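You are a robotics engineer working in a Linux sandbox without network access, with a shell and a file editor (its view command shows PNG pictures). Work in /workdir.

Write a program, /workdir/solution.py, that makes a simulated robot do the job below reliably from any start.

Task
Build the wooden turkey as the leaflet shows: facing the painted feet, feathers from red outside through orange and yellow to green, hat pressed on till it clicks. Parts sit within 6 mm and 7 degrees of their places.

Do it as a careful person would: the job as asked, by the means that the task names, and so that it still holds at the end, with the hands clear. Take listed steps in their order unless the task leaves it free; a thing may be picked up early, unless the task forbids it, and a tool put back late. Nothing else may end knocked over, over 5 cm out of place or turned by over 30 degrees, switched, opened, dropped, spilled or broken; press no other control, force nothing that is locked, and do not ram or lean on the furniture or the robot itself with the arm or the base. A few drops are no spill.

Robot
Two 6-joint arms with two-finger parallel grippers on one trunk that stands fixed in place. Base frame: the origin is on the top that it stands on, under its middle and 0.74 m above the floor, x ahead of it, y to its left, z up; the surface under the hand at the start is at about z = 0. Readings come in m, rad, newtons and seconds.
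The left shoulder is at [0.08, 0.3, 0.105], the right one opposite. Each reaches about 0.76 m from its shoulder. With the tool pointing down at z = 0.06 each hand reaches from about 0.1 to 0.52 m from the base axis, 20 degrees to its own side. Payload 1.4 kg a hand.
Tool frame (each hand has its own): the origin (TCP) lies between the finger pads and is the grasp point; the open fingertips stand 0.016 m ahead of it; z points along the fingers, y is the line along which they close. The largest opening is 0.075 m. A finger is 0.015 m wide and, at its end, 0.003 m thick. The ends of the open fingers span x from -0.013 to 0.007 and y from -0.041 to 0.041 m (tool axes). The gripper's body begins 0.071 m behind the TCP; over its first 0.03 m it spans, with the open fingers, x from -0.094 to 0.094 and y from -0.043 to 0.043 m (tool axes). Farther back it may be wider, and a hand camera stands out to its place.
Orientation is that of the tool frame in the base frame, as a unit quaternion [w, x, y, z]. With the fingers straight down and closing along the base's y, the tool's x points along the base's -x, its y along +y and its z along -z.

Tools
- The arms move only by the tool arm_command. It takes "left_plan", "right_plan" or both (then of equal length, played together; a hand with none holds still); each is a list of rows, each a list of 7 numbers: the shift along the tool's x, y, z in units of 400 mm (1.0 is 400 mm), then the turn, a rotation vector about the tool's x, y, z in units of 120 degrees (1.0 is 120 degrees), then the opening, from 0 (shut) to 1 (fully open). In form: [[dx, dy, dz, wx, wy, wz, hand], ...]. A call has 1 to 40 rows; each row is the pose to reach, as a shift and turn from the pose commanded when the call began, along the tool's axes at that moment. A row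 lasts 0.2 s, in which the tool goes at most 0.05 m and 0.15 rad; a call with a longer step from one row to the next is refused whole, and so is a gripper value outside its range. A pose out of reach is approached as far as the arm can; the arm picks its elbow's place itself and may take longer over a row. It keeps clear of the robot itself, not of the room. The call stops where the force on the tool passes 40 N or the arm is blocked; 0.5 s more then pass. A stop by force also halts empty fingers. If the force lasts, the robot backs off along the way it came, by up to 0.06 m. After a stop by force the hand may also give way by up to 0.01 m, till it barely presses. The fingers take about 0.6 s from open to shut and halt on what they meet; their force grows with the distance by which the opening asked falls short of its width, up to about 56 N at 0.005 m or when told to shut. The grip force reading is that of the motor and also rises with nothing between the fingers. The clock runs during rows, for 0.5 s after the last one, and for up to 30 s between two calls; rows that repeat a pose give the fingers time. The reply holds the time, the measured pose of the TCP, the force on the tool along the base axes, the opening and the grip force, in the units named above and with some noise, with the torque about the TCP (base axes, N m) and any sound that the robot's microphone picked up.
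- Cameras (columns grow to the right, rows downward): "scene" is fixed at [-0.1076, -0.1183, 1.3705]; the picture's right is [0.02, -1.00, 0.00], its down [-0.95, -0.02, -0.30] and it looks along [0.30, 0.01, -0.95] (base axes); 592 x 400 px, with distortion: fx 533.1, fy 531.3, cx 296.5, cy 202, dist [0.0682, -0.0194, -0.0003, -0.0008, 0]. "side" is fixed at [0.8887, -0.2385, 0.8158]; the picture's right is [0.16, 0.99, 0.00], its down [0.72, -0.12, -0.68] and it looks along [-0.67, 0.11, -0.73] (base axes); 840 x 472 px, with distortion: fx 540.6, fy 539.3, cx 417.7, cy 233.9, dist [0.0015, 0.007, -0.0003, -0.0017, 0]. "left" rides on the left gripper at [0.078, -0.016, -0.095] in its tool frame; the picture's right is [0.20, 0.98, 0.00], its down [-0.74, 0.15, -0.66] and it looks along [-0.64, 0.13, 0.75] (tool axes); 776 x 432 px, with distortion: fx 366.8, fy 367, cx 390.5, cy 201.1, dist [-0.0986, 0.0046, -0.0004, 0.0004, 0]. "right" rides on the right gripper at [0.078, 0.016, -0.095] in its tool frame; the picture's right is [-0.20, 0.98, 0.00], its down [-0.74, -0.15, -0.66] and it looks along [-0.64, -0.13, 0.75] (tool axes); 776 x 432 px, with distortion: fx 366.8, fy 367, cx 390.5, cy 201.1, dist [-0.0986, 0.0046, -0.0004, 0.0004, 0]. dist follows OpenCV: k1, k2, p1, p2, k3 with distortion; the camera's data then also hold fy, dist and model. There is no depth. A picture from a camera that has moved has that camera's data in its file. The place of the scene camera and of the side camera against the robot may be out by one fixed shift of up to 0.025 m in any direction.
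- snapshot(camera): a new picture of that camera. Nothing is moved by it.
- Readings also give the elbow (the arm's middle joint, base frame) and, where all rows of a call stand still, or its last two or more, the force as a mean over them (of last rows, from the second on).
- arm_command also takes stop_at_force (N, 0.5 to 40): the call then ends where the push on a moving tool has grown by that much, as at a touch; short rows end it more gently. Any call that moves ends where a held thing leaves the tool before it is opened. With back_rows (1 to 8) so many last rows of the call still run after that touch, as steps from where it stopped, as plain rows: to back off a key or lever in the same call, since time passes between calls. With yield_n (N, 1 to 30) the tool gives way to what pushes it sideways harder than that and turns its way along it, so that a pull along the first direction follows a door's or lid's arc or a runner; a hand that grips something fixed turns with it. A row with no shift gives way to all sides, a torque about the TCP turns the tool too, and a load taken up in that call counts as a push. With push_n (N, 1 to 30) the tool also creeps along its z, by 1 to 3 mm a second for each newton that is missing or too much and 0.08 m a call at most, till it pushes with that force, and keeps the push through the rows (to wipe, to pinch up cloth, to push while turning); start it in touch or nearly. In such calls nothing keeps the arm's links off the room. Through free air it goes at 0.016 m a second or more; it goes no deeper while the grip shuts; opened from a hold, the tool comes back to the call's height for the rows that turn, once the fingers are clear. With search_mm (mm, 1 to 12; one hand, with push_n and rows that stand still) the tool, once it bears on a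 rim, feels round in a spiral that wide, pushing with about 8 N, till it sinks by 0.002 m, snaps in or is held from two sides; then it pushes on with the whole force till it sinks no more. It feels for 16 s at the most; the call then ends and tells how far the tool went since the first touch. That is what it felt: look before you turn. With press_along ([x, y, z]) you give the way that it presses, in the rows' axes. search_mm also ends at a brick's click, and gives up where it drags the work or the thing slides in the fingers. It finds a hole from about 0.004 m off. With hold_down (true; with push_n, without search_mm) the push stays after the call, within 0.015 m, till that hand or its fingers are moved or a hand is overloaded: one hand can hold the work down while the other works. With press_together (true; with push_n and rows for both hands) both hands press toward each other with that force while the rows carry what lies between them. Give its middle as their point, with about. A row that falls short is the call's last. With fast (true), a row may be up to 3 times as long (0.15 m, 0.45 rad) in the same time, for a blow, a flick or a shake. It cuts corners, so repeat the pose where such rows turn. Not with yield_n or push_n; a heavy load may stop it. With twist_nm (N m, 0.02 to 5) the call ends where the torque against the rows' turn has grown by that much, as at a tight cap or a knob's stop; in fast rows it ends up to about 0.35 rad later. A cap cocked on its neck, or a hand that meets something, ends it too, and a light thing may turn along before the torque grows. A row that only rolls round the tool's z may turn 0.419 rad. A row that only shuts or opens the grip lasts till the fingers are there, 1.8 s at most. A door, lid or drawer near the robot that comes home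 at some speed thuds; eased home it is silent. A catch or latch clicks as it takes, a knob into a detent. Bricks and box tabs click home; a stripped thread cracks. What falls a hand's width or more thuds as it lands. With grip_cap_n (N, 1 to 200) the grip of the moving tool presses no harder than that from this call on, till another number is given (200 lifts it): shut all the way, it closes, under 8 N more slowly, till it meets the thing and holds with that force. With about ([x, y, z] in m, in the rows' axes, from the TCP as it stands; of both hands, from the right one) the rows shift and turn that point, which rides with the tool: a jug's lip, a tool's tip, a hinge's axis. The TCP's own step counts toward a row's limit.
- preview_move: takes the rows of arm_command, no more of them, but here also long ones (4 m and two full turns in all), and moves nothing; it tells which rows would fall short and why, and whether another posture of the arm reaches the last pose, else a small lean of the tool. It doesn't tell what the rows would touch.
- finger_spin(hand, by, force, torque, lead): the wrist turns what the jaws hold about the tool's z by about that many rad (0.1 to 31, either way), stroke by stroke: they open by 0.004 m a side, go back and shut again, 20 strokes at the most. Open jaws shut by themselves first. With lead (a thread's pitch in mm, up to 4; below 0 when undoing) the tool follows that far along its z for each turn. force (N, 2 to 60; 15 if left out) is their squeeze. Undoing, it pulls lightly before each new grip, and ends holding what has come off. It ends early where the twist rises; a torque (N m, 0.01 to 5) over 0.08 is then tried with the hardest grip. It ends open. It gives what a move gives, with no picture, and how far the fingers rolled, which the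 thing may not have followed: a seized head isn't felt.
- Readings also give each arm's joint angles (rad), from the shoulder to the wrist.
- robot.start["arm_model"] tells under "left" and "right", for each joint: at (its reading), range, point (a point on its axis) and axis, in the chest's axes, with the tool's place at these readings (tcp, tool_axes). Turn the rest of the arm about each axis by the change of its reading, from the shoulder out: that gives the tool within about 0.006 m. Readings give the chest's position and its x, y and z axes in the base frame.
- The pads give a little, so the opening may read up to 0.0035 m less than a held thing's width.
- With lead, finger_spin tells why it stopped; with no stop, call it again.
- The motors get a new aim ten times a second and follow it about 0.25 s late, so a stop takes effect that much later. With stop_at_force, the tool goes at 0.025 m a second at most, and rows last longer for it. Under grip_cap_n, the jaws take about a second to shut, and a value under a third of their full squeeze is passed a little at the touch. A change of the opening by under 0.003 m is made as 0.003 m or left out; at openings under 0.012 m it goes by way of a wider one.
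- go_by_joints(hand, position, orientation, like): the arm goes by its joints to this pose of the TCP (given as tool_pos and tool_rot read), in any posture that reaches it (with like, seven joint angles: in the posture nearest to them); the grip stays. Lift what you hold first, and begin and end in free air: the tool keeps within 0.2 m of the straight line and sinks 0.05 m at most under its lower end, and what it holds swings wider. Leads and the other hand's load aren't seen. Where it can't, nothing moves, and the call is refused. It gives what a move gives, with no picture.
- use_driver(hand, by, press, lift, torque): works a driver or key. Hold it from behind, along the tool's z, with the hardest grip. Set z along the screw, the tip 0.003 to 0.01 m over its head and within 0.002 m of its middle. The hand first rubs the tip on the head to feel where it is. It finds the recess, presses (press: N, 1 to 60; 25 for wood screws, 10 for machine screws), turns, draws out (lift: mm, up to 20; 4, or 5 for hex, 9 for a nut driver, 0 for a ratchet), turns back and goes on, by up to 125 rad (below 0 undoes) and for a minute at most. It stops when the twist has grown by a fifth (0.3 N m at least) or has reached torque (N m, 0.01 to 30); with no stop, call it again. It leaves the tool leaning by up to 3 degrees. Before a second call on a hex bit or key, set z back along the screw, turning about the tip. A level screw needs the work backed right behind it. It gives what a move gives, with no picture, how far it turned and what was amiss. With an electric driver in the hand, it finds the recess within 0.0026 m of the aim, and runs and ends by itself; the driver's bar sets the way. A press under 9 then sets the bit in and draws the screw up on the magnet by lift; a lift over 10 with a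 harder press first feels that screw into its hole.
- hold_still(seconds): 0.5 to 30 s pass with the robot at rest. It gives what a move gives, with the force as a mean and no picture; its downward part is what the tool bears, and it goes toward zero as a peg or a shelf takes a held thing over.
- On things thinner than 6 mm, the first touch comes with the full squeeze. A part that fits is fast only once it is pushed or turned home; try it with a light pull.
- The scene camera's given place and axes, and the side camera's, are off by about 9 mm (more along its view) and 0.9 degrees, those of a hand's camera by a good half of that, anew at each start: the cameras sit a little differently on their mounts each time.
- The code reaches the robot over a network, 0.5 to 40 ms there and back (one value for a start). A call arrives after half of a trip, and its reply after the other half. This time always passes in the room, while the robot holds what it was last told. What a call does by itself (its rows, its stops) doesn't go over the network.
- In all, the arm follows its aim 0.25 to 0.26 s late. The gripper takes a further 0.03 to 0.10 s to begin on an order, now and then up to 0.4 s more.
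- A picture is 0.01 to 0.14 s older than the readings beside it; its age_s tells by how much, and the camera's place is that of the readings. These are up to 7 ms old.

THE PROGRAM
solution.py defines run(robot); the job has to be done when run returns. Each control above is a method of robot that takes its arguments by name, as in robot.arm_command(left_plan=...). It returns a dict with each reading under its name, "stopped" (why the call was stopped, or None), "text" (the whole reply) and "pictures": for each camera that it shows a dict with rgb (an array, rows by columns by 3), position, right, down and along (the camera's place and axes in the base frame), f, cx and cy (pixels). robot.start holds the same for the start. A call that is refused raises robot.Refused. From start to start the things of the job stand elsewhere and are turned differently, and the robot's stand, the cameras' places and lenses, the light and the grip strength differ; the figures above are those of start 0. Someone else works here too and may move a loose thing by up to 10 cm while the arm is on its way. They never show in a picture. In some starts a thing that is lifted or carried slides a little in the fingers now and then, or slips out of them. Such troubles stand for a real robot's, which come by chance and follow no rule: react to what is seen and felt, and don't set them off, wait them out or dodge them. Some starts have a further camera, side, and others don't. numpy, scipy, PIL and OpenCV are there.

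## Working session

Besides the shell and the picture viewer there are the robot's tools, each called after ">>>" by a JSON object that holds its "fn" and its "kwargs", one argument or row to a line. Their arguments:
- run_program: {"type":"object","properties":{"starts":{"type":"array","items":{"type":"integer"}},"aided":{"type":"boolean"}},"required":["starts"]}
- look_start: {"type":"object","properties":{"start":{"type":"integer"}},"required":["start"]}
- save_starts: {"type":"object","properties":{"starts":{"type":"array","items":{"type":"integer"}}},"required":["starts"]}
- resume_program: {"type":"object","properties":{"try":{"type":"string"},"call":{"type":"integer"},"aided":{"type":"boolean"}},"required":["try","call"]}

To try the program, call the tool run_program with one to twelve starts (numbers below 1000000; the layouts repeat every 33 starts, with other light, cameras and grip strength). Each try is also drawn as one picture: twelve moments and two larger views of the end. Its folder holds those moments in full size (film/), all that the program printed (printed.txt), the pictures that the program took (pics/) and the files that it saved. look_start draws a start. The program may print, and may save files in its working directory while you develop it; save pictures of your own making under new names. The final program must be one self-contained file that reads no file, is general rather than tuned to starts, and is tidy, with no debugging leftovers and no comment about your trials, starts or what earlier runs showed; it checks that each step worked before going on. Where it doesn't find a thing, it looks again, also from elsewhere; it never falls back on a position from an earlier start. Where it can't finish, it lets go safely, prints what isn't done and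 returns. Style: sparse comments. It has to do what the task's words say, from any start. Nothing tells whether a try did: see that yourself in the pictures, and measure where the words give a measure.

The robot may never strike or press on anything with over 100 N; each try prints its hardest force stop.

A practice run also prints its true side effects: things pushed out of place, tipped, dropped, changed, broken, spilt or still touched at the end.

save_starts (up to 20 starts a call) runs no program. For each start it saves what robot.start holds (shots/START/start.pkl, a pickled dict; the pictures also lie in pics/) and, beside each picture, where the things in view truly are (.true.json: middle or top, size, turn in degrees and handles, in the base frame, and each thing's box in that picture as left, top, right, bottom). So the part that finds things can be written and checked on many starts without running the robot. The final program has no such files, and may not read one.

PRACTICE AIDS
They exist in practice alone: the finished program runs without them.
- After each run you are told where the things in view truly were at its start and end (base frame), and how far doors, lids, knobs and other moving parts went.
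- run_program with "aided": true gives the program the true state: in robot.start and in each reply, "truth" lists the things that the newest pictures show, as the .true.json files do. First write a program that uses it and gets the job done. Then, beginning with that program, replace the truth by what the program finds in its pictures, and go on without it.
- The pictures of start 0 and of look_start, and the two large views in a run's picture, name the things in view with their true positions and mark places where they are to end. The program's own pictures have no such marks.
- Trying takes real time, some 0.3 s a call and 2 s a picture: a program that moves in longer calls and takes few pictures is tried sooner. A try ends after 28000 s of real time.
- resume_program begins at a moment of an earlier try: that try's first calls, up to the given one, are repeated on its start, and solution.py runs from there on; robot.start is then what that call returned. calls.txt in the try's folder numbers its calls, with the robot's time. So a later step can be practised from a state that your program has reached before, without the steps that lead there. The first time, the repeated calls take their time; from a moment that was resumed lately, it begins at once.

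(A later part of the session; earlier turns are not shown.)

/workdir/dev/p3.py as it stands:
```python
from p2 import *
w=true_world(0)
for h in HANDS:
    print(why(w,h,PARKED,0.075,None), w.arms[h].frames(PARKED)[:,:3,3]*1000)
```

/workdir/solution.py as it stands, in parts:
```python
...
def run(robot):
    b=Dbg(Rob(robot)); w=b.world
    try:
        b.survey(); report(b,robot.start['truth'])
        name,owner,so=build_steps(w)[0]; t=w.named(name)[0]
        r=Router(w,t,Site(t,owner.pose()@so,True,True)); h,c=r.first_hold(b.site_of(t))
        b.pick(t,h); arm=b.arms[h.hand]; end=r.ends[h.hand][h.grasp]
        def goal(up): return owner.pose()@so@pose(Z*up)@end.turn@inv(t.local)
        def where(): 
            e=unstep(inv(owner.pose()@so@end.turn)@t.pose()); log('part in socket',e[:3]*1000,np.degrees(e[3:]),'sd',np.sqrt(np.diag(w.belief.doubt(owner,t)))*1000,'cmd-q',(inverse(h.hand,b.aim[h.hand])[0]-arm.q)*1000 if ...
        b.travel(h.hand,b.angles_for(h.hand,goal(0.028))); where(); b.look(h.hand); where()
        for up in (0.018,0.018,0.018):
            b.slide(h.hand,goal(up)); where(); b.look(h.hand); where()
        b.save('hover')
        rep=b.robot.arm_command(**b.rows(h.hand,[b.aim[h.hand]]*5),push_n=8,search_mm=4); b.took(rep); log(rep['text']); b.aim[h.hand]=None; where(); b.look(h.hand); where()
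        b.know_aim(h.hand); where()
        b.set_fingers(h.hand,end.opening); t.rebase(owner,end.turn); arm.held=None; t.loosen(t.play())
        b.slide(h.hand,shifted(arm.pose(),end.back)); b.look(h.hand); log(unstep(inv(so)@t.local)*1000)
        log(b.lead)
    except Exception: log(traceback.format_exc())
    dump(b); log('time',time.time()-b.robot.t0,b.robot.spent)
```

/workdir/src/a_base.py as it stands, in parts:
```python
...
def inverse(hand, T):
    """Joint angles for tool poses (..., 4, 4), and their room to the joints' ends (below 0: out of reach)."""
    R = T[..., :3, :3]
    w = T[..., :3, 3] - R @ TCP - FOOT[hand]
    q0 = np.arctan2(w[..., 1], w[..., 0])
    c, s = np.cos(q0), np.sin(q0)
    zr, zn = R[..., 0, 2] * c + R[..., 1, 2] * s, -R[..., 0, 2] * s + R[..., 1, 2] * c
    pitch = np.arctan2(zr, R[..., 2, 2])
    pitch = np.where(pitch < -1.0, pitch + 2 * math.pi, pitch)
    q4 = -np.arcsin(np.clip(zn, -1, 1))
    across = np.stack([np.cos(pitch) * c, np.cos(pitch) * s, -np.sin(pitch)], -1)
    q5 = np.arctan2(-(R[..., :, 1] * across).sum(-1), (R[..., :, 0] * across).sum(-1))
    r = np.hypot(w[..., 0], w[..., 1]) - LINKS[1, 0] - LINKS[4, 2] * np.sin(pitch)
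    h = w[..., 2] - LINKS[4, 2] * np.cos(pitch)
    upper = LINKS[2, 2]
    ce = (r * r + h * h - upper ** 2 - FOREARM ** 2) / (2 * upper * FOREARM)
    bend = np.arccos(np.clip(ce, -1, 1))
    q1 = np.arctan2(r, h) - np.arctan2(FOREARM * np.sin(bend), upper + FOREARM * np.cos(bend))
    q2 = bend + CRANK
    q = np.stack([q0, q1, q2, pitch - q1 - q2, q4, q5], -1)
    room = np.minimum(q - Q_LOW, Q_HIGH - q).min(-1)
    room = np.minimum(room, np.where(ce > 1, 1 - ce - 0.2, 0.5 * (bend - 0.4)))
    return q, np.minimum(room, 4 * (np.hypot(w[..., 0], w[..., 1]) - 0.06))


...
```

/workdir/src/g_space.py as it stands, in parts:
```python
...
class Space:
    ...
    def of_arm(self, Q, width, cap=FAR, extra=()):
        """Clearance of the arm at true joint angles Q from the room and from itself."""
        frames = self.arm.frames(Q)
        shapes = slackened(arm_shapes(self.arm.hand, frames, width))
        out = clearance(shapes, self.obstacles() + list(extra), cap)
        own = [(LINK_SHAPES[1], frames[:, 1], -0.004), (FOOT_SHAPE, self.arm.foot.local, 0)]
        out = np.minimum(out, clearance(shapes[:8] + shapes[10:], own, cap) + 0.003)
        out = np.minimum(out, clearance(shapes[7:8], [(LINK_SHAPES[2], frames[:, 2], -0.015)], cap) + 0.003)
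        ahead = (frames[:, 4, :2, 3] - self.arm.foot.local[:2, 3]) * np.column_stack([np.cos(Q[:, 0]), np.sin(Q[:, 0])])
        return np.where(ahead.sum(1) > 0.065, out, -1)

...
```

```bash
cd /workdir; sed -i 's/^PARKED = .*/PARKED = np.array([0, -0.75, 1.85, 1.2, 0, 0])/; s/ahead.sum(1) > 0.065/ahead.sum(1) > 0.05/' src/g_space.py; sed -i 's/- 0.06))$/- 0.04))/' src/a_base.py; tail -22 src/a_base.py | head -8; sed -i "s/except Exception: log(traceback.format_exc())/except Exception: log(traceback.format_exc()); b.save('err')/" solution.py; cd dev; python p3.py
```

```text
    bend = np.arccos(np.clip(ce, -1, 1))
    q1 = np.arctan2(r, h) - np.arctan2(FOREARM * np.sin(bend), upper + FOREARM * np.cos(bend))
    q2 = bend + CRANK
    q = np.stack([q0, q1, q2, pitch - q1 - q2, q4, q5], -1)
    room = np.minimum(q - Q_LOW, Q_HIGH - q).min(-1)
    room = np.minimum(room, np.where(ce > 1, 1 - ce - 0.2, 0.5 * (bend - 0.4)))
    return q, np.minimum(room, 4 * (np.hypot(w[..., 0], w[..., 1]) - 0.04))

([], 30) [[  60.   300.   105. ]
 [  80.   300.   105. ]
 [-100.   300.   298.2]
 [  91.2  300.   462.8]
 [ 146.4  300.   413.5]
 [ 146.4  300.   413.5]
 [ 241.1  300.   269.9]]
([], 30) [[  60.  -300.   105. ]
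 [  80.  -300.   105. ]
 [-100.  -300.   298.2]
 [  91.2 -300.   462.8]
 [ 146.4 -300.   413.5]
 [ 146.4 -300.   413.5]
 [ 241.1 -300.   269.9]]
```

>>> {"fn": "run_program", "kwargs": {
  "starts": [0],
  "aided": true
}}

```text
start 0: the program ran to its end; ended at 93 s after 60 calls; force stops 0; side effects: none; picture: runs/013_start0/film.png
truly, at the start (base frame, m): turkey stand middle [0.328, -0.109, 0.013], turned 173.0 degrees; tail block middle [0.464, -0.456, 0.069], turned -95.0 degrees; turkey body middle [0.202, -0.429, 0.053], turned 127.0 degrees; turkey wing middle [0.316, -0.429, 0.032], turned 85.0 degrees; turkey wing middle [0.306, -0.537, 0.032], turned -95.0 degrees; turkey head middle [0.15, -0.488, 0.009], turned 29.0 degrees; red feather middle [0.235, 0.199, 0.076], turned -117.0 degrees; orange feather middle [0.351, 0.231, 0.076], turned -117.0 degrees; yellow feather middle [0.279, 0.086, 0.076], turned -117.0 degrees; green feather middle [0.253, 0.244, 0.076], turned -117.0 degrees; yellow feather middle [0.327, 0.183, 0.076], turned -117.0 degrees; orange feather middle [0.21, 0.151, 0.076], turned -117.0 degrees; red feather middle [0.303, 0.134, 0.076], turned -117.0 degrees; turkey hat middle [0.17, -0.149, 0.015], turned 123.0 degrees; feather holder middle [0.272, 0.18, 0.011], turned -117.0 degrees; parts holder middle [0.386, -0.49, 0.013], turned -95.0 degrees
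truly, at the end (base frame, m): turkey stand middle [0.328, -0.109, 0.013], turned 173.0 degrees; tail block middle [0.323, -0.153, 0.069], turned -7.0 degrees; turkey body middle [0.202, -0.429, 0.053], turned 127.0 degrees; turkey wing middle [0.316, -0.429, 0.032], turned 85.0 degrees; turkey wing middle [0.306, -0.537, 0.032], turned -95.0 degrees; turkey head middle [0.15, -0.488, 0.009], turned 29.0 degrees; red feather middle [0.235, 0.199, 0.076], turned -117.0 degrees; orange feather middle [0.351, 0.231, 0.076], turned -117.0 degrees; yellow feather middle [0.279, 0.086, 0.076], turned -117.0 degrees; green feather middle [0.253, 0.244, 0.076], turned -117.0 degrees; yellow feather middle [0.327, 0.183, 0.076], turned -117.0 degrees; orange feather middle [0.21, 0.151, 0.076], turned -117.0 degrees; red feather middle [0.303, 0.134, 0.076], turned -117.0 degrees; turkey hat middle [0.17, -0.149, 0.015], turned 123.0 degrees; feather holder middle [0.272, 0.18, 0.011], turned -117.0 degrees; turkey leaflet middle [0.643, -0.107, 0.133], turned -89.0 degrees
```

```bash
cd /workdir/runs/013_start0; cat log.txt
```

```text
  look 7 scene 
  look 8 side stand+(0.98,190,s10,x1) rack+(0.93,166,s2,x2) quiver+(1.00,111,s1,x1) tail+(0.93,98,s1,x0) wing?(0.54,48,s1,x1)(0.53,47,s1,x0) head-(0.40,64,s1,x9)(0.45,66,s3,x5) hat+(1.00,42,s0,x0) green+(0.93,60,s1,x1) red+(0.99,59,s1,x2) orange+(1.00,69,s1,x2) yellow+(0.97,63,s1,x0) red+(0.98,56,s1,x0) orange+(1.00,56,s1,x0) yellow+(0.96,70,s1,x1)
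  look 11 left quiver+(0.69,181,s24,x2)(0.69,180,s25,x1) green+(0.96,86,s2,x0) red+(0.96,166,s1,x1) orange+(0.93,62,s1,x0) yellow+(0.97,48,s1,x2) red+(0.98,17,s1,x0) orange+(0.94,56,s2,x0) yellow+(0.96,137,s1,x1)
  look 14 left stand+(0.99,293,s8,x1) quiver+(0.98,86,s1,x1) hat+(0.95,101,s1,x1) orange+(1.00,22,s0,x1)
  look 19 right stand+(0.90,57,s28,x2) rack+(0.37,107,s6,x8)(0.97,116,s9,x9) tail+(0.92,113,s1,x0) body+(0.08,141,s4,x0)(0.94,89,s16,x8) wing+(0.65,21,s1,x0)(0.65,21,s3,x0)
  look 22 right stand+(0.54,313,s9,x12)(0.98,314,s11,x13) hat+(0.12,82,s2,x0)(0.99,104,s9,x8)
missing ['head'] stand[-14.8   0.8   0.1]2.2,0.1 rack[-1.   4.1 -0.1]2.5,0.1 quiver[ 0.9 -2.  -0. ]2.0,0.1 tail[-2.   7.1 -0.3]2.5,0.4 body[-4.4 -5.2  0. ]2.9,0.3 wing[ 1.9 -0.1 -0.5]2.9,0.8 wing[-3.5  0.7 -0.3]2.4,0.6 hat[-12.9  -6.5  -0.2]0.0,0.1 green[-1.5 -1.6 -0.2]2.1,-0.4 red[ 1.6 -0.4 -0.2]1.9,0.2 orange[-0.5  0.6 -0.2]1.1,0.4 yellow[ 2.7 -1.5 -0.1]3.6,0.2 red[-0.7 -2.8 -0. ]0.9,0.2 orange[ 1.5 -3.7 -0. ]1.4,0.1 yellow[ 0.6 -0.4 -0.2]0.9,0.3
  look 29 right rack+(0.78,158,s3,x9)(0.85,154,s10,x1) tail+(0.87,107,s1,x3) body+(0.77,160,s1,x2)(0.78,160,s8,x0) wing+(0.68,126,s1,x3)(0.68,118,s2,x1) wing+(0.70,208,s1,x2)(0.69,208,s4,x0)
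  look 32 right rack+(0.84,137,s2,x1) tail+(0.74,118,s1,x2)(0.74,118,s7,x1) body+(0.76,136,s1,x0)(0.77,136,s11,x0) wing+(0.69,180,s0,x1)(0.70,180,s2,x0) wing+(0.75,206,s1,x1)(0.76,206,s5,x0)
  look 35 right rack+(0.83,135,s2,x0) tail?(0.53,146,s1,x1)(0.52,146,s8,x0) body+(0.67,88,s1,x1)(0.66,89,s13,x1) wing+(0.71,195,s0,x1)(0.71,195,s2,x0) wing+(0.77,204,s1,x0)(0.76,204,s5,x0)
  look 40 right rack+(0.76,119,s2,x1)(0.77,119,s11,x2) tail+(0.57,136,s2,x4)(0.57,133,s11,x1) body+(0.79,134,s1,x1)(0.80,134,s12,x0) wing+(0.74,183,s0,x1)(0.75,183,s2,x0) wing+(0.76,216,s0,x0)(0.76,216,s5,x0)
part in socket [-5.6 -4.4 22.5] [-0.7  1.4  0.1] sd [1.9 2.1 1.9 9.2 9.  7.5] cmd-q [ 11.9 -16.2   2.2 -21.5  -1.6  -8.7] [2.3, 1.6, -1.0]
  look 43 right stand+(0.96,205,s5,x9) rack+(1.00,192,s1,x2) tail+(0.59,164,s1,x3)(0.61,159,s11,x1) wing+(0.76,181,s1,x0)(0.77,181,s4,x0)
part in socket [-8.  -4.  19.5] [-1.4  1.5  0.3] sd [0.4 0.3 0.3 3.  3.5 4.3] cmd-q [ 10.7 -14.4   2.5 -24.   -2.7  -8.8] [2.3, 1.6, -1.0]
part in socket [-3.6 -4.  14.8] [-0.8  0.7  0.1] sd [0.7 0.7 0.5 3.8 4.  4.7] cmd-q [ -6.9 -15.7   6.9 -24.5   1.4  -7.8] [1.4, 3.3, -1.2]
  look 46 right stand+(0.93,209,s2,x5) rack+(1.00,190,s1,x0) tail+(0.61,163,s1,x1)(0.60,158,s11,x0) wing+(0.71,145,s0,x0)(0.71,145,s4,x0)
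part in socket [-4.1 -3.8 15. ] [-0.8  0.6  0.2] sd [0.3 0.3 0.2 2.6 2.8 3.6] cmd-q [ -7.7 -12.7   4.8 -25.4   0.5  -7.5] [1.4, 3.3, -1.2]
part in socket [-3.3 -3.2 13.9] [-0.7  0.7  0.2] sd [0.4 0.4 0.3 2.7 2.9 3.7] cmd-q [ -8.   15.3 -27.5 -20.1   1.5   2.3] [-2.0, -0.8, -1.0]
  look 49 right stand+(0.89,211,s1,x2) rack+(1.00,190,s0,x1) tail+(0.61,163,s1,x1)(0.62,161,s11,x0) wing+(0.71,144,s0,x0)(0.72,144,s4,x0)
part in socket [-3.5 -3.8 14.7] [-0.8  0.6  0.1] sd [0.3 0.3 0.2 2.3 2.4 3.3] cmd-q [ -8.5  17.5 -27.  -23.3   0.1   1.2] [-2.0, -0.8, -1.0]
part in socket [-3.  -2.9 14.5] [-0.8  0.6  0.2] sd [0.3 0.3 0.2 2.4 2.5 3.4] cmd-q [ -5.1  -2.1 -24.4 -21.9 -12.6   0.2] [-1.0, -0.1, -2.3]
  look 52 right stand+(0.90,197,s1,x1) rack+(1.00,190,s0,x1) tail+(0.60,162,s1,x0)(0.60,160,s10,x0) wing+(0.72,141,s0,x0)(0.72,141,s4,x0)
part in socket [-3.3 -3.6 14.9] [-0.8  0.6  0.1] sd [0.3 0.3 0.2 2.1 2.1 3. ] cmd-q [ -5.6   0.6 -24.7 -23.8 -13.5   0.1] [-1.0, -0.1, -2.3]
saved hover call 52
  REPLY 53 None | right joints allow a turn about the tool's z of: [1.396, -2.967] / the right tool went since the first touch: [-0.0004, 0.0006, -0.0007]
t: 88.0
left_tool_pos: [0.2458, 0.302, 0.2731]
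left_tool_rot: [0.416, -0.014, 0.909, 0.005]
left_wrist_force: [-0.2, -0.5, -0.1]
left_mean force: [0.32, -0.1, 0.46]
left_torque: [-0.04, -0.04, 0.01]
left_gripper_width: 0.0749
left_gripper_force: 0.1
left_joint angles: [0.005, -0.744, 0.0, 1.847, 1.182, 1.595, 0.024]
left_elbow: [-0.099, 0.3011, 0.2988]
right_tool_pos: [0.3111, -0.1412, 0.0857]
right_tool_rot: [0.248, 0.048, 0.967, 0.012]
right_wrist_force: [-8.4, -2.4, 5.6]
right_mean force: [-5.99, -0.98, 6.08]
right_torque: [-0.09, -0.29, 0.01]
right_gripper_width: 0.0234
right_gripper_force: 56.1
right_joint angles: [0.635, -0.143, 0.0, 2.138, 0.73, 1.861, 0.674]
right_elbow: [0.0459, -0.31, 0.3661]
right joints allow a turn about the tool's z of: [1.396, -2.967]
the right tool went since the first touch: [-0.0004, 0.0006, -0.0007]
chest position: [-0.0, -0.0, 0.105]
chest axes: [[1.0, 0.0, 0.0001], [0.0, 1.0, 0.0], [-0.0001, 0.0, 1.0]]
part in socket [2.2 0.1 0.7] [-1.   2.3  0.2] sd [0.7 0.8 0.5 3.4 3.2 4. ] cmd-q  [-8.4, -2.4, 5.6]
  look 54 right stand+(0.89,245,s2,x6) rack+(0.98,194,s1,x1) tail+(0.58,162,s1,x3)(0.69,151,s10,x0) wing?(0.45,66,s0,x1)(0.45,66,s4,x0)
part in socket [1.5 0.2 1.7] [-1.   2.2  0.4] sd [0.3 0.2 0.2 2.  2.1 2.8] cmd-q  [-8.4, -2.4, 5.6]
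part in socket [1.2 0.5 1.8] [-1.   2.4  0.4] sd [0.3 0.3 0.2 2.1 2.2 2.9] cmd-q [-2.5 -1.8  2.6 -2.8  2.2 -1.6] [-0.2, 0.1, 1.5]
  look 60 right stand+(0.98,170,s2,x6) rack+(1.00,194,s1,x3) tail+(0.74,133,s4,x40)(0.75,132,s7,x18) wing+(0.77,115,s0,x1)(0.83,115,s3,x0)
[-0.3 -0.3  0.4  1.7 -6.2  4.2]
{'left': array([[-0., -0., -0., -0., -0., -0.],
       [ 0.,  0.,  0.,  0.,  0.,  0.]]), 'right': array([[-0., -0., -0., -0., -0., -0.],
       [ 0.,  0.,  0.,  0.,  0.,  0.]])}
time 102.00897145271301 90.2218587398529
```

```bash
cd /workdir; ls; wc -l src/*.py dev/*.py solution.py; cat src/a_base.py src/b_shapes.py
```

```text
dev
pics
runs
shots
solution.py
src
start0
   191 src/a_base.py
   167 src/b_shapes.py
   192 src/c_kit.py
   282 src/d_vision.py
   266 src/e_world.py
   123 src/f_find.py
   138 src/g_space.py
   204 src/h_plan.py
   154 src/i_pilot.py
    86 src/j_job.py
    85 dev/ba.py
    23 dev/col.py
    19 dev/col2.py
    44 dev/dbg.py
    39 dev/dv.py
    98 dev/ex.py
    11 dev/f1.py
    57 dev/fit.py
    15 dev/g1.py
    61 dev/g2.py
    15 dev/k0.py
    35 dev/k1.py
    31 dev/k2.py
    17 dev/k3.py
    14 dev/k4.py
    23 dev/k5.py
     9 dev/k6.py
    11 dev/mont.py
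    21 dev/old_kit.py
    30 dev/p1.py
    26 dev/p2.py
     4 dev/p3.py
    64 dev/pkit.py
    14 dev/s1.py
    13 dev/t1.py
    11 dev/t2.py
    27 dev/t3.py
    11 dev/t4.py
    18 dev/t5.py
    16 dev/t6.py
    15 dev/tr.py
    15 dev/tr_.py
    23 solution.py
  2718 total
import math

import cv2
import numpy as np
from scipy.spatial.transform import Rotation

X, Y, Z = np.eye(3)
HANDS = ("left", "right")
rad = math.radians


# ---------------------------------------------------------------- rigid motions

def unit(v):
    v = np.asarray(v, float)
    return v / (np.linalg.norm(v, axis=-1, keepdims=True) + 1e-12)


def rot(w):
    return cv2.Rodrigues(np.asarray(w, float))[0]


def rotvec(R):
    return Rotation.from_matrix(R).as_rotvec()


def pose(p=(0, 0, 0), R=None):
    T = np.eye(4)
    T[:3, 3] = p
    if R is not None:
        T[:3, :3] = R
    return T


def turn(axis, angle):
    return pose(R=rot(np.asarray(axis) * angle))


def inv(T):
    out = np.zeros_like(T)
    Rt = np.swapaxes(T[..., :3, :3], -1, -2)
    out[..., :3, :3] = Rt
    out[..., :3, 3] = -(Rt @ T[..., :3, 3:])[..., 0]
    out[..., 3, 3] = 1
    return out


def apply(T, p):
    return np.asarray(p) @ T[:3, :3].T + T[:3, 3]


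def step(v):
    """Pose from a shift and a rotation vector."""
    return pose(v[:3], rot(v[3:]))


def unstep(T):
    return np.concatenate([T[:3, 3], rotvec(T[:3, :3])])


def gap(A, B):
    """Distance and angle between two poses."""
    c = (np.trace(A[:3, :3].T @ B[:3, :3]) - 1) / 2
    return float(np.linalg.norm(A[:3, 3] - B[:3, 3])), math.acos(min(1.0, max(-1.0, c)))


def blend(A, B, s):
    d = rotvec(A[:3, :3].T @ B[:3, :3])
    return pose(A[:3, 3] + s * (B[:3, 3] - A[:3, 3]), A[:3, :3] @ rot(d * s))


def shifted(T, d):
    out = T.copy()
    out[..., :3, 3] += d
    return out


def frame(p, z, y):
    """Pose at p with the given z axis and its y axis as near to y as can be."""
    z = unit(z)
    x = unit(np.cross(y, z))
    return pose(p, np.column_stack([x, np.cross(z, x), z]))


def skew(v):
    S = np.zeros(v.shape[:-1] + (3, 3))
    S[..., 0, 1], S[..., 0, 2], S[..., 1, 2] = -v[..., 2], v[..., 1], -v[..., 0]
    return S - np.swapaxes(S, -1, -2)


def adjoint(T):
    """Turns a step in the axes of T into a step in the axes that T is given in."""
    A = np.zeros((6, 6))
    A[:3, :3] = A[3:, 3:] = T[:3, :3]
    A[:3, 3:] = skew(T[:3, 3]) @ T[:3, :3]
    return A


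def root(S):
    sizes, axes = np.linalg.eigh(S)
    return axes * np.sqrt(np.maximum(sizes, 1e-14))


def spread(mm, degrees):
    """Covariance of a step, from its deviations along and about the three axes."""
    return np.diag(np.concatenate([np.ones(3) * mm / 1000, np.radians(np.ones(3) * degrees)]) ** 2)


# ---------------------------------------------------------------- arm kinematics

FOOT = {"left": np.array([0.06, 0.3, 0.105]), "right": np.array([0.06, -0.3, 0.105])}
LINKS = np.array([[0, 0, 0], [0.02, 0, 0], [0, 0, 0.264], [-0.06, 0, 0.245], [0, 0, 0.074], [0, 0, 0]])
AXES = (2, 1, 1, 1, 0, 2)
TCP = np.array([0.044, 0, 0.1663])
FOREARM = math.hypot(0.06, 0.245)
CRANK = math.atan2(0.06, 0.245)
Q_LOW = np.array([-2.55, -1.535, 0.035, -1.535, -1.535, -2.059])
Q_HIGH = np.array([2.55, 2.059, 3.054, 1.535, 1.535, 2.059])
Q_SIGN = {"left": np.array([-1, 1, 1, 1, -1, -1]), "right": np.ones(6)}
Q_ZERO = np.array([0, 0, 0, 0, math.pi / 2, 0])
CAMERA_AT = {"left": np.array([0.078, -0.016, -0.095]), "right": np.array([0.078, 0.016, -0.095])}
MASSES = ((1, (0, 0, 0.13), 1.3), (2, (-0.055, 0, 0.125), 0.9), (3, (-0.04, 0, 0.06), 0.45),
          (4, (0, 0, 0.03), 0.38), (5, (0.005, 0, 0.09), 0.6))
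OPENING = 0.075


def joints_of(hand, reading):
    return (np.delete(np.asarray(reading, float), 2) - Q_ZERO) * Q_SIGN[hand]


def link_frames(hand, q):
    """Frames of the six links and the tool, for joint angles of shape (..., 6)."""
    q = np.asarray(q, float)
    out = np.zeros(q.shape[:-1] + (7, 4, 4))
    T = np.broadcast_to(pose(FOOT[hand]), q.shape[:-1] + (4, 4))
    for i, a in enumerate(AXES):
        L = np.zeros(q.shape[:-1] + (4, 4))
        b, c = (a + 1) % 3, (a + 2) % 3
        co, si = np.cos(q[..., i]), np.sin(q[..., i])
        L[..., a, a] = L[..., 3, 3] = 1
        L[..., b, b] = L[..., c, c] = co
        L[..., c, b], L[..., b, c] = si, -si
        L[..., :3, 3] = LINKS[i]
        T = T @ L
        out[..., i, :, :] = T
    out[..., 6, :, :] = T @ pose(TCP)
    return out


def forward(hand, q):
    return link_frames(hand, q)[..., 6, :, :]


def inverse(hand, T):
    """Joint angles for tool poses (..., 4, 4), and their room to the joints' ends (below 0: out of reach)."""
    R = T[..., :3, :3]
    w = T[..., :3, 3] - R @ TCP - FOOT[hand]
    q0 = np.arctan2(w[..., 1], w[..., 0])
    c, s = np.cos(q0), np.sin(q0)
    zr, zn = R[..., 0, 2] * c + R[..., 1, 2] * s, -R[..., 0, 2] * s + R[..., 1, 2] * c
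    pitch = np.arctan2(zr, R[..., 2, 2])
    pitch = np.where(pitch < -1.0, pitch + 2 * math.pi, pitch)
    q4 = -np.arcsin(np.clip(zn, -1, 1))
    across = np.stack([np.cos(pitch) * c, np.cos(pitch) * s, -np.sin(pitch)], -1)
    q5 = np.arctan2(-(R[..., :, 1] * across).sum(-1), (R[..., :, 0] * across).sum(-1))
    r = np.hypot(w[..., 0], w[..., 1]) - LINKS[1, 0] - LINKS[4, 2] * np.sin(pitch)
    h = w[..., 2] - LINKS[4, 2] * np.cos(pitch)
    upper = LINKS[2, 2]
    ce = (r * r + h * h - upper ** 2 - FOREARM ** 2) / (2 * upper * FOREARM)
    bend = np.arccos(np.clip(ce, -1, 1))
    q1 = np.arctan2(r, h) - np.arctan2(FOREARM * np.sin(bend), upper + FOREARM * np.cos(bend))
    q2 = bend + CRANK
    q = np.stack([q0, q1, q2, pitch - q1 - q2, q4, q5], -1)
    room = np.minimum(q - Q_LOW, Q_HIGH - q).min(-1)
    room = np.minimum(room, np.where(ce > 1, 1 - ce - 0.2, 0.5 * (bend - 0.4)))
    return q, np.minimum(room, 4 * (np.hypot(w[..., 0], w[..., 1]) - 0.04))


def joint_twists(frames):
    """The step of the tool, in base axes, per radian of each joint (6 x 6)."""
    axes = frames[range(6), :3, AXES]
    return np.hstack([np.cross(frames[:6, :3, 3], axes), axes]).T


def gravity_torques(frames, load=0.0):
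    twists, torques = joint_twists(frames), np.zeros(6)
    for link, point, mass in MASSES + ((6, (0, 0, 0), load),):
        force = -9.81 * mass * Z
        wrench = np.concatenate([force, np.cross(apply(frames[link], point), force)])
        torques[:link + 1] += (wrench @ twists)[:link + 1]
    return torques
from a_base import *
from scipy.spatial import ConvexHull

# ---------------------------------------------------------------- shapes

PAINTS = ("grey", "black", "stand", "pine", "body", "head", "wing", "red", "orange", "yellow", "green", "paper")
SHARP, SMOOTH, MARK = range(3)


class Solid:
    """A convex piece of a thing."""

    def __init__(self, points, paint):
        self.hull = hull = ConvexHull(points)
        self.corners = hull.points[hull.vertices]
        _, first, self.faces = np.unique(hull.equations.round(5) + 0.0, axis=0, return_index=True, return_inverse=True)
        self.normals, self.offsets = hull.equations[first, :3], hull.equations[first, 3]
        self.paint = PAINTS.index(paint)
        self.middle = (self.corners.min(0) + self.corners.max(0)) / 2
        self.half = self.corners.max(0) - self.middle
        self.radius = np.linalg.norm(self.corners - self.middle, axis=1).max()

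    def edges(self):
        for i, (simplex, others) in enumerate(zip(self.hull.simplices, self.hull.neighbors)):
            for k, j in enumerate(others):
                if j > i and self.faces[i] != self.faces[j]:
                    yield *self.hull.points[np.delete(simplex, k)], self.faces[i], self.faces[j]

    def across(self, face, a, b):
        """The way from the edge a-b over the given face to its far side."""
        on = self.corners[np.abs(self.corners @ self.normals[face] + self.offsets[face]) < 2e-5]
        side = np.cross(self.normals[face], unit(b - a))
        reach = (on - a) @ side
        return side * reach[np.abs(reach).argmax()]

    def skin(self, spacing):
        """Points about so far apart on the surface, corners and edges first."""
        triangles = self.hull.points[self.hull.simplices]
        count = int(4 * self.radius / spacing) + 2
        a, b = (g.ravel() for g in np.meshgrid(*[np.linspace(0, 1, count)] * 2))
        mix = np.column_stack([a, b, 1 - a - b])[a + b < 1.0001]
        rims = [np.linspace(p, q, count) for p, q, f, g in self.edges() if self.normals[f] @ self.normals[g] < 0.8]
        pool, chosen = np.concatenate([self.corners, *rims, (mix @ triangles).reshape(-1, 3)]), []
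        while len(pool):
            chosen.append(pool[0])
            near = spacing * (0.4 if len(chosen) < min(len(self.corners), 10) else 0.9)
            pool = pool[((pool - pool[0]) ** 2).sum(1) > near ** 2]
        return np.array(chosen)

    def distance(self, points, cap):
        """At most the points' distances from the solid (below 0 inside); rough beyond cap."""
        out = np.abs(points - self.middle) - self.half
        out = np.sqrt((np.maximum(out, 0) ** 2).sum(-1))
        near = out < cap
        planes = (points[near] @ self.normals.T + self.offsets).max(-1)
        out[near] = np.where(planes < 0, planes, np.maximum(planes, out[near]))
        return out


class Shape:
    """Convex solids (given in mm), with sample points on the edges that a camera can see."""

    def __init__(self):
        self.solids, self.rows, self.bare = [], [], []

    def edge(self, a, b, n1, n2, w1, w2, kind, paint, tone=0):
        count = max(1, round(np.linalg.norm(b - a) / 0.001))
        points = a + (np.arange(count)[:, None] + 0.5) / count * (b - a)
        rest = np.concatenate([(b - a) / count, n1, n2, w1, w2, [kind, paint, tone, len(self.solids) - 1]])
        self.rows.append(np.hstack([points, np.tile(rest, (count, 1))]))

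    def add(self, points, paint="black", seen=True):
        solid = Solid(np.asarray(points, float) / 1000, paint)
        self.solids.append(solid)
        for a, b, f1, f2 in solid.edges() if seen else ():
            n1, n2 = solid.normals[f1], solid.normals[f2]
            self.edge(a, b, n1, n2, solid.across(f1, a, b), solid.across(f2, a, b),
                      SHARP if n1 @ n2 < 0.5 else SMOOTH, solid.paint)
        return self

    def mark(self, T, outline, tone, width=None):
        """A darker (tone -1) or lighter (+1) patch in the x-y plane of T."""
        points = apply(T, np.column_stack([np.asarray(outline) / 1000, np.zeros(len(outline))]))
        for a, b in zip(points, np.roll(points, -1, 0)):
            side = np.cross(T[:3, 2], unit(b - a))
            reach = (points - a) @ side
            reach = reach[np.abs(reach).argmax()]
            inward = side * (reach if width is None else math.copysign(width / 1000, reach))
            self.edge(a, b, T[:3, 2], T[:3, 2], inward, inward, MARK, self.solids[0].paint, tone)
        return self

    def done(self, spacing=None):
        rows = np.concatenate([np.zeros((0, 22))] + self.rows)
        for i, solid in enumerate(self.solids):
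            buried = (solid.distance(rows[:, :3], 0.01) < 2e-4) & (rows[:, 21] != i) & (rows[:, 18] != MARK)
            for n in (rows[:, 6:9], rows[:, 9:12]) if buried.any() else ():
                keep = ~(buried & (solid.distance(rows[:, :3] + n * 3e-4, 0.01) < 1e-4))
                rows[~keep, 18] = -1
        rows = rows[rows[:, 18] >= 0]
        self.points, self.tangent, self.n1, self.n2, self.w1, self.w2 = np.split(rows[:, :18], 6, axis=1)
        self.kind, self.paint, self.tone = rows[:, 18:21].astype(int).T
        self.rank = np.arange(len(rows)) * 0.6180339887 % 1
        self.corners = np.concatenate([s.corners for s in self.solids])
        self.middle = (self.corners.min(0) + self.corners.max(0)) / 2
        self.half = self.corners.max(0) - self.middle
        self.radius = np.linalg.norm(self.corners - self.middle, axis=1).max()
        if spacing:
            self.probes = np.concatenate([s.skin(spacing / 1000) for s in self.solids])
        self.rows = None
        return self

    def distance(self, points, cap=0.05):
        return np.minimum.reduce([s.distance(points, cap) for s in self.solids])


def lump(*solids, spacing=None, paint="black"):
    """A shape that hides and blocks, but is not looked for."""
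    shape = Shape()
    for points in solids:
        shape.add(points, paint, seen=False)
    return shape.done(spacing)


def box(x, y, z):
    return [(a, b, c) for a in x for b in y for c in z]


def plate(outline, thickness):
    return [(x, y, z) for x, z in outline for y in (-thickness / 2, thickness / 2)]


def mirrored(half):
    return list(half) + [(-x, z) for x, z in half[::-1] if x]


def arc(radius, height, start, end, count):
    return [(radius * math.sin(a), height + radius * math.cos(a)) for a in np.radians(np.linspace(start, end, count))]


def drum(*rings, count=32, x=0):
    turns = np.linspace(0, 2 * math.pi, count, endpoint=False)
    return [(x + r * math.cos(a), r * math.sin(a), z) for r, z in rings for a in turns]


def tenon(width, depth, length, chamfer=1):
    w, d = width / 2, depth / 2
    return box((-w, w), (-d, d), (0, chamfer - length)) + box((chamfer - w, w - chamfer), (chamfer - d, d - chamfer), [-length])


def oblong(width, depth):
    return mirrored([(width / 2, -depth / 2), (width / 2, depth / 2)])


def stroke(a, b, width):
    a, b = np.array(a, float), np.array(b, float)
    n = unit([a[1] - b[1], b[0] - a[0]]) * width / 2
    return [a + n, b + n, b - n, a - n]


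def at(x, y, z, lean=0):
    """A frame at a place in mm, leaning by so many degrees toward +x."""
    return pose(np.array([x, y, z]) / 1000, rot(Y * rad(lean)))


def face(y):
    """The frame of a plate's face: its x and y are the plate's x and z."""
    return pose([0, y / 1000, 0], np.column_stack([X, Z, Y * np.sign(y)]))
```

```bash
cd /workdir; cat src/c_kit.py
```

```text
from b_shapes import *

# ---------------------------------------------------------------- the robot's shapes

def finger_pieces(side):
    """One finger from its tip to its root, with its gripping face in the plane y = 0."""
    stations = [(15.4, 5.8, -7.3, 2.6, 2.6, 0.3), (-3, 6.8, -21.5, 5.0, 4.5, 0.4), (-14, 7.3, -31, 6.7, 6, 0.6),
                (-43, 7.7, -62, 18.5, 14, 2.5), (-55, 7.5, -95, 24.3, 20, 4), (-67, 7.5, -97, 24.5, 20, 4.5)]
    rings = [[(p, side * t, z), (p, side * c, z), (p - 2 * c - 0.5, 0, z), (m, 0, z), (m, side * u, z)]
             for z, p, m, t, u, c in stations]
    return rings[0] + rings[1] + rings[2], rings[2] + rings[3], rings[3] + rings[4] + rings[5]


def open_fingers(width):
    shape = Shape()
    for side in SIDES:
        for points in finger_pieces(side):
            shape.add(np.array(points) + Y * side * width * 500)
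    shape.done()
    shape.rank[(shape.points[:, 2] < -0.0645) | (shape.points[:, 0] < -0.04)] = 1e9
    return shape


SIDES = (-1, 1)
FINGERS = {side: [lump(points, spacing=s) for points, s in zip(finger_pieces(side), (4, 7, 11))] for side in SIDES}
PALM = lump(box((-95, 6), (-48, 48), (-91, -67)), drum((31, -91), (31, -195), count=10, x=-44), spacing=13)
CAMERA = {hand: lump(box((-14, 14), (-14, 14), (-20, 10)) + CAMERA_AT[hand] * 1000,
                     box((-20, -14), (-9, 9), (-132, -108)) + (box((-6, 6), (-7, 7), (-18, -4)) + CAMERA_AT[hand] * 1000).tolist(),
                     spacing=10) for hand in HANDS}
LINK_SHAPES = {1: lump(box((-32, 32), (-42, 42), (20, 296)), spacing=28, paint="grey"),
               2: lump(box((-92, -28), (-36, 36), (0, 275)), box((-80, 30), (-42, 42), (-32, 30)), spacing=25, paint="grey"),
               3: lump(box((-98, 32), (-42, 42), (-30, 106)), spacing=18)}
FOOT_SHAPE = lump(box((-40, 52), (-45, 45), (-105, 32)), box((-40, 40), (-102, 102), (-105, -85)))
POLE = lump(drum((55, 0), (55, 90), count=12), box((-30, 30), (-28, 28), (0, 100)) + box((-130, -70), (-28, 28), [720]))


def hand_shapes(hand, tool, width):
    """The gripper's shapes with their poses, the two fingertips first."""
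    fingers = {side: tool @ pose([0, side * width / 2, 0]) for side in SIDES}
    return [(FINGERS[side][i], fingers[side]) for i in range(3) for side in SIDES] + [(PALM, tool), (CAMERA[hand], tool)]


def arm_shapes(hand, frames, width):
    return hand_shapes(hand, frames[..., 6, :, :], width) + [(s, frames[..., i, :, :]) for i, s in LINK_SHAPES.items()]


# ---------------------------------------------------------------- the kit (mm; a part's origin is the root of its tenon)

HALF_TURN = turn(Z, math.pi)
TAIL_SLOT, BODY_SLOT = at(0, 45, 26), at(0, -15, 26)
NECK_SOCKET, HAT_SEAT = at(0, 0, 92), at(0, 0, 70.4)
WING_SOCKETS = [at(0, 0, 42, 55) @ at(0, 0, 50), at(0, 0, 42, -55) @ at(0, 0, 50) @ HALF_TURN]
FAN_SOCKETS = {k: at(0, 0, 35, 16 * k) @ at(0, 0, 65) for k in range(-3, 4)}
FEATHERS = ("red", "orange", "yellow", "green")


def stand_shape():
    s = Shape().add(box((-100, 100), (-80, 80), (0, 26)), "stand")
    s.mark(TAIL_SLOT, oblong(81.2, 17.1), -1).mark(BODY_SLOT, oblong(41.1, 25), -1)
    for x in (-20.8, 20.8):
        for a, b in (((0, -38), (0, -48)), ((0, -56), (0, -73)), ((4.1, -55.5), (13.6, -68.2)), ((-4.1, -55.5), (-13.6, -68.2))):
            s.mark(at(x, 0, 26), stroke(a, b, 2), 1)
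    return s.done()


def rack_shape():
    return Shape().add(box((-115, 115), (-100, 100), (0, 26)), "pine").mark(at(0, 0, 26), oblong(41.3, 25.3), -1).done()


def tail_shape():
    s = Shape().add(plate([(64.9, 0), (-64.9, 0)] + arc(64.9, 35, -90, 90, 41), 23.9), "pine").add(tenon(80, 16, 14), "pine")
    for socket in FAN_SOCKETS.values():
        s.mark(socket, oblong(10.1, 7), -1)
    return s.done(7)


def body_shape():
    foot = math.degrees(math.acos(-42 / 49.9))
    s = Shape().add(plate(arc(49.9, 42, -foot, foot, 61), 35.8), "body").add(tenon(40, 24, 14), "body")
    for socket in WING_SOCKETS + [NECK_SOCKET]:
        s.mark(socket, oblong(10.1, 7), -1)
    return s.done(7)


def head_shape():
    top = math.degrees(math.acos(18.4 / 21))
    s = Shape().add(plate(arc(21, 52, top, 360 - top, 31), 15.8), "head").add(plate(mirrored([(7.9, 0), (10.6, 35)]), 15.8), "head")
    s.add(tenon(9, 6, 20.4), "head").add(drum((4, 70.4), (4, 79.5), count=16), "head", seen=False)
    s.add(box((-5, 5), [-7.9], (42, 52)) + [(0, -18, 47)], "yellow", seen=False)
    s.add(box((-3, 3), (-7.9, -9.5), (24, 42)), "red", seen=False)
    for x in (-7.5, 7.5):
        s.mark(face(-7.9), np.array(arc(4.7, 57, 0, 330, 12)) + [x, 0], 1, 2.5)
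    return s.done(4)


def wing_shape():
    outline = [(-5.2, 0), (-9.7, 4.7), (-12.8, 8.6), (-11.9, 22.8), (0, 31.8), (20.2, 32.4), (45.8, 24.1), (61.3, 12.4),
               (51.1, 4.8), (30.1, 0)]
    s = Shape().add(plate(outline, 6), "wing").add(tenon(9, 6, 20.7), "wing")
    for y in (-3, 3):
        for low, high, tip in ((22.9, 25.8, (50, 15.9)), (14.8, 17.7, (55.5, 12.3)), (6.9, 9.7, (60, 8.7))):
            s.mark(face(y), [(3.9, low), (3.9, high), tip], -1, 2)
    return s.done(4)


def feather_shape(paint):
    vane = mirrored([(3.7, 0), (13, 56), (16.3, 82), (16.3, 96.4), (13.2, 110.5), (7.2, 121), (0, 126)])
    s = Shape().add(plate(vane, 5.9), paint).add(tenon(9, 5.9, 16), paint)
    for y in (-2.95, 2.95):
        s.mark(face(y), stroke((0, 15.8), (0, 86.7), 1.9), 1).mark(face(y), mirrored([(0, 86.7), (5, 99.4), (0, 115)]), 1, 4)
    return s.done(5)


def leaflet_shape():
    s = Shape().add([(x, y + d, z) for x in (-210, 210) for y, z in ((-96, 1), (38, 265)) for d in (0, 1.5)], "paper")
    return s.add(box((-190, 190), (-80, 97), [0]) + box((-190, 190), (40, 44), [245]), "grey", seen=False).done()


class Grasp:
    """A pose of the tool on a part, with the part's width there and a cost for how poorly it holds."""

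    def __init__(self, point, closing, approach, width, cost):
        self.pose = frame(np.array(point) / 1000, approach, closing)
        self.width, self.cost = width / 1000, cost


def pinches(closing, width, spots, angles, both=False):
    """Grasps that close along one of the part's axes and come in at these angles about it. spots: x, z and a cost."""
    straight = Y if closing is Z else -Z
    return [Grasp((x, 0, z), closing * way, rot(closing * a) @ straight, width, cost)
            for x, z, cost in spots for a in np.radians(angles) for way in ((1, -1) if both else (1,))]


def rim_pinches(width, radius, height, depths, angles):
    return [g for a in angles for depth, cost in depths for g in pinches(
        Y, width, [((radius - depth) * math.sin(rad(a)), height + (radius - depth) * math.cos(rad(a)), cost)], [a])]


def lying(shape, R):
    """The shape's pose on a level top when it is turned by R, its middle over the origin."""
    middle = R @ shape.middle
    return pose([-middle[0], -middle[1], -(shape.corners @ R.T)[:, 2].min()], R)


class Kind:
    """What is known beforehand of one sort of thing."""

    def __init__(self, shape, tenon=0, mass=0.01, grasps=(), turns=1, tilts=(0,), wobble=0.3):
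        self.shape, self.tenon, self.mass, self.wobble = shape, tenon / 1000, mass, wobble
        self.paint = shape.solids[0].paint
        self.turns = [turn(Z, 2 * math.pi * k / turns) for k in range(turns)]
        self.rests = [lying(shape, rot(X * rad(t)) if np.isscalar(t) else rot(np.radians(t))) for t in tilts]
        self.grasps = [g for g in grasps if self.fits(g)]

    def fits(self, grasp):
        shapes = hand_shapes("left", grasp.pose, grasp.width + 0.002)[:7]
        return min(self.shape.distance(apply(T, s.probes)).min() - (0.004 if s is PALM else 0) for s, T in shapes) > 0


def around(limit, size=15):
    return np.arange(-limit, limit + 1, size)


def feather_kind(paint):
    grasps = pinches(Y, 6, [(0, 114, 0.3), (0, 98, 0.15), (0, 82, 0.05), (0, 66, 0), (0, 42, 0.15)], around(135))
    grasps += pinches(X, 32.6, [(0, 89, 0.3)], around(135)) + pinches(X, 22.5, [(0, 42, 0.5)], around(135))
    return Kind(feather_shape(paint), 16, 0.01, grasps, 2, (90,), 1.5)


KINDS = {
    "stand": Kind(stand_shape()),
    "rack": Kind(rack_shape(), turns=2),
    "quiver": Kind(Shape().add(box((-105, 105), (-65, 65), (0, 22)), "pine").done(), turns=2),
    "leaflet": Kind(leaflet_shape()),
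    "tail": Kind(tail_shape(), 14, 0.17, rim_pinches(24, 65, 35, [(58, 0.2), (42, 0), (26, 0.05), (10, 0.3)], around(90)), 2, (0, 90)),
    "body": Kind(body_shape(), 14, 0.17, rim_pinches(36, 50, 42, [(56, 0.2), (40, 0), (24, 0.05), (10, 0.3)], around(105))
                 + pinches(X, 40, [(0, -8.5, 1.0)], [-120, -105, -90, 90, 105, 120]), 2, (0, 90), 1.0),
    "wing": Kind(wing_shape(), 20.7, 0.01, pinches(Y, 6, [(-3, 19, 0.1), (4, 21, 0), (18, 20, 0.2), (33, 17, 0.5), (48, 14, 0.7)], around(165), both=True)
                 + pinches(Z, 32.4, [(15, 16.2, 0.6)], [-30, 0, 30, 150, 180, 210], both=True), 1, (90, -90), 1.0),
    "head": Kind(head_shape(), 20.4, 0.02, pinches(X, 42, [(0, 52, 0.1)], around(135), both=True)
                 + pinches(X, 19.5, [(0, 14, 0.2)], around(135), both=True)
                 + pinches(Y, 16, [(0, 69, 0.4), (13, 54, 0.4), (-13, 54, 0.4), (0, 10, 0.3)], around(135), both=True),
                 1, (77.5, -90), 8.0),
    "hat": Kind(Shape().add(drum((22, 0), (22, 3))).add(drum((14.6, 3), (12, 29.7))).done(4), 9, 0.01,
                pinches(Y, 27.5, [(0, 21, 0)], around(90, 7.5)), 24),
    **{paint: feather_kind(paint) for paint in FEATHERS}}

# Where the holders keep parts.
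HOLDS = {
    "rack": [("tail", at(-40, 75, 26)), ("wing", at(30, -75, 26)), ("wing", at(-30, -75, 26) @ HALF_TURN),
             ("body", at(0, 0, 26)), ("head", at(85, 75, 26)), ("head", at(85, 75, 26) @ HALF_TURN)],
    "quiver": [("feather", at(x, y, 21)) for y, xs in ((-45, (-54, 0, 54)), (45, (-81, -27, 27, 81))) for x in xs]}
```

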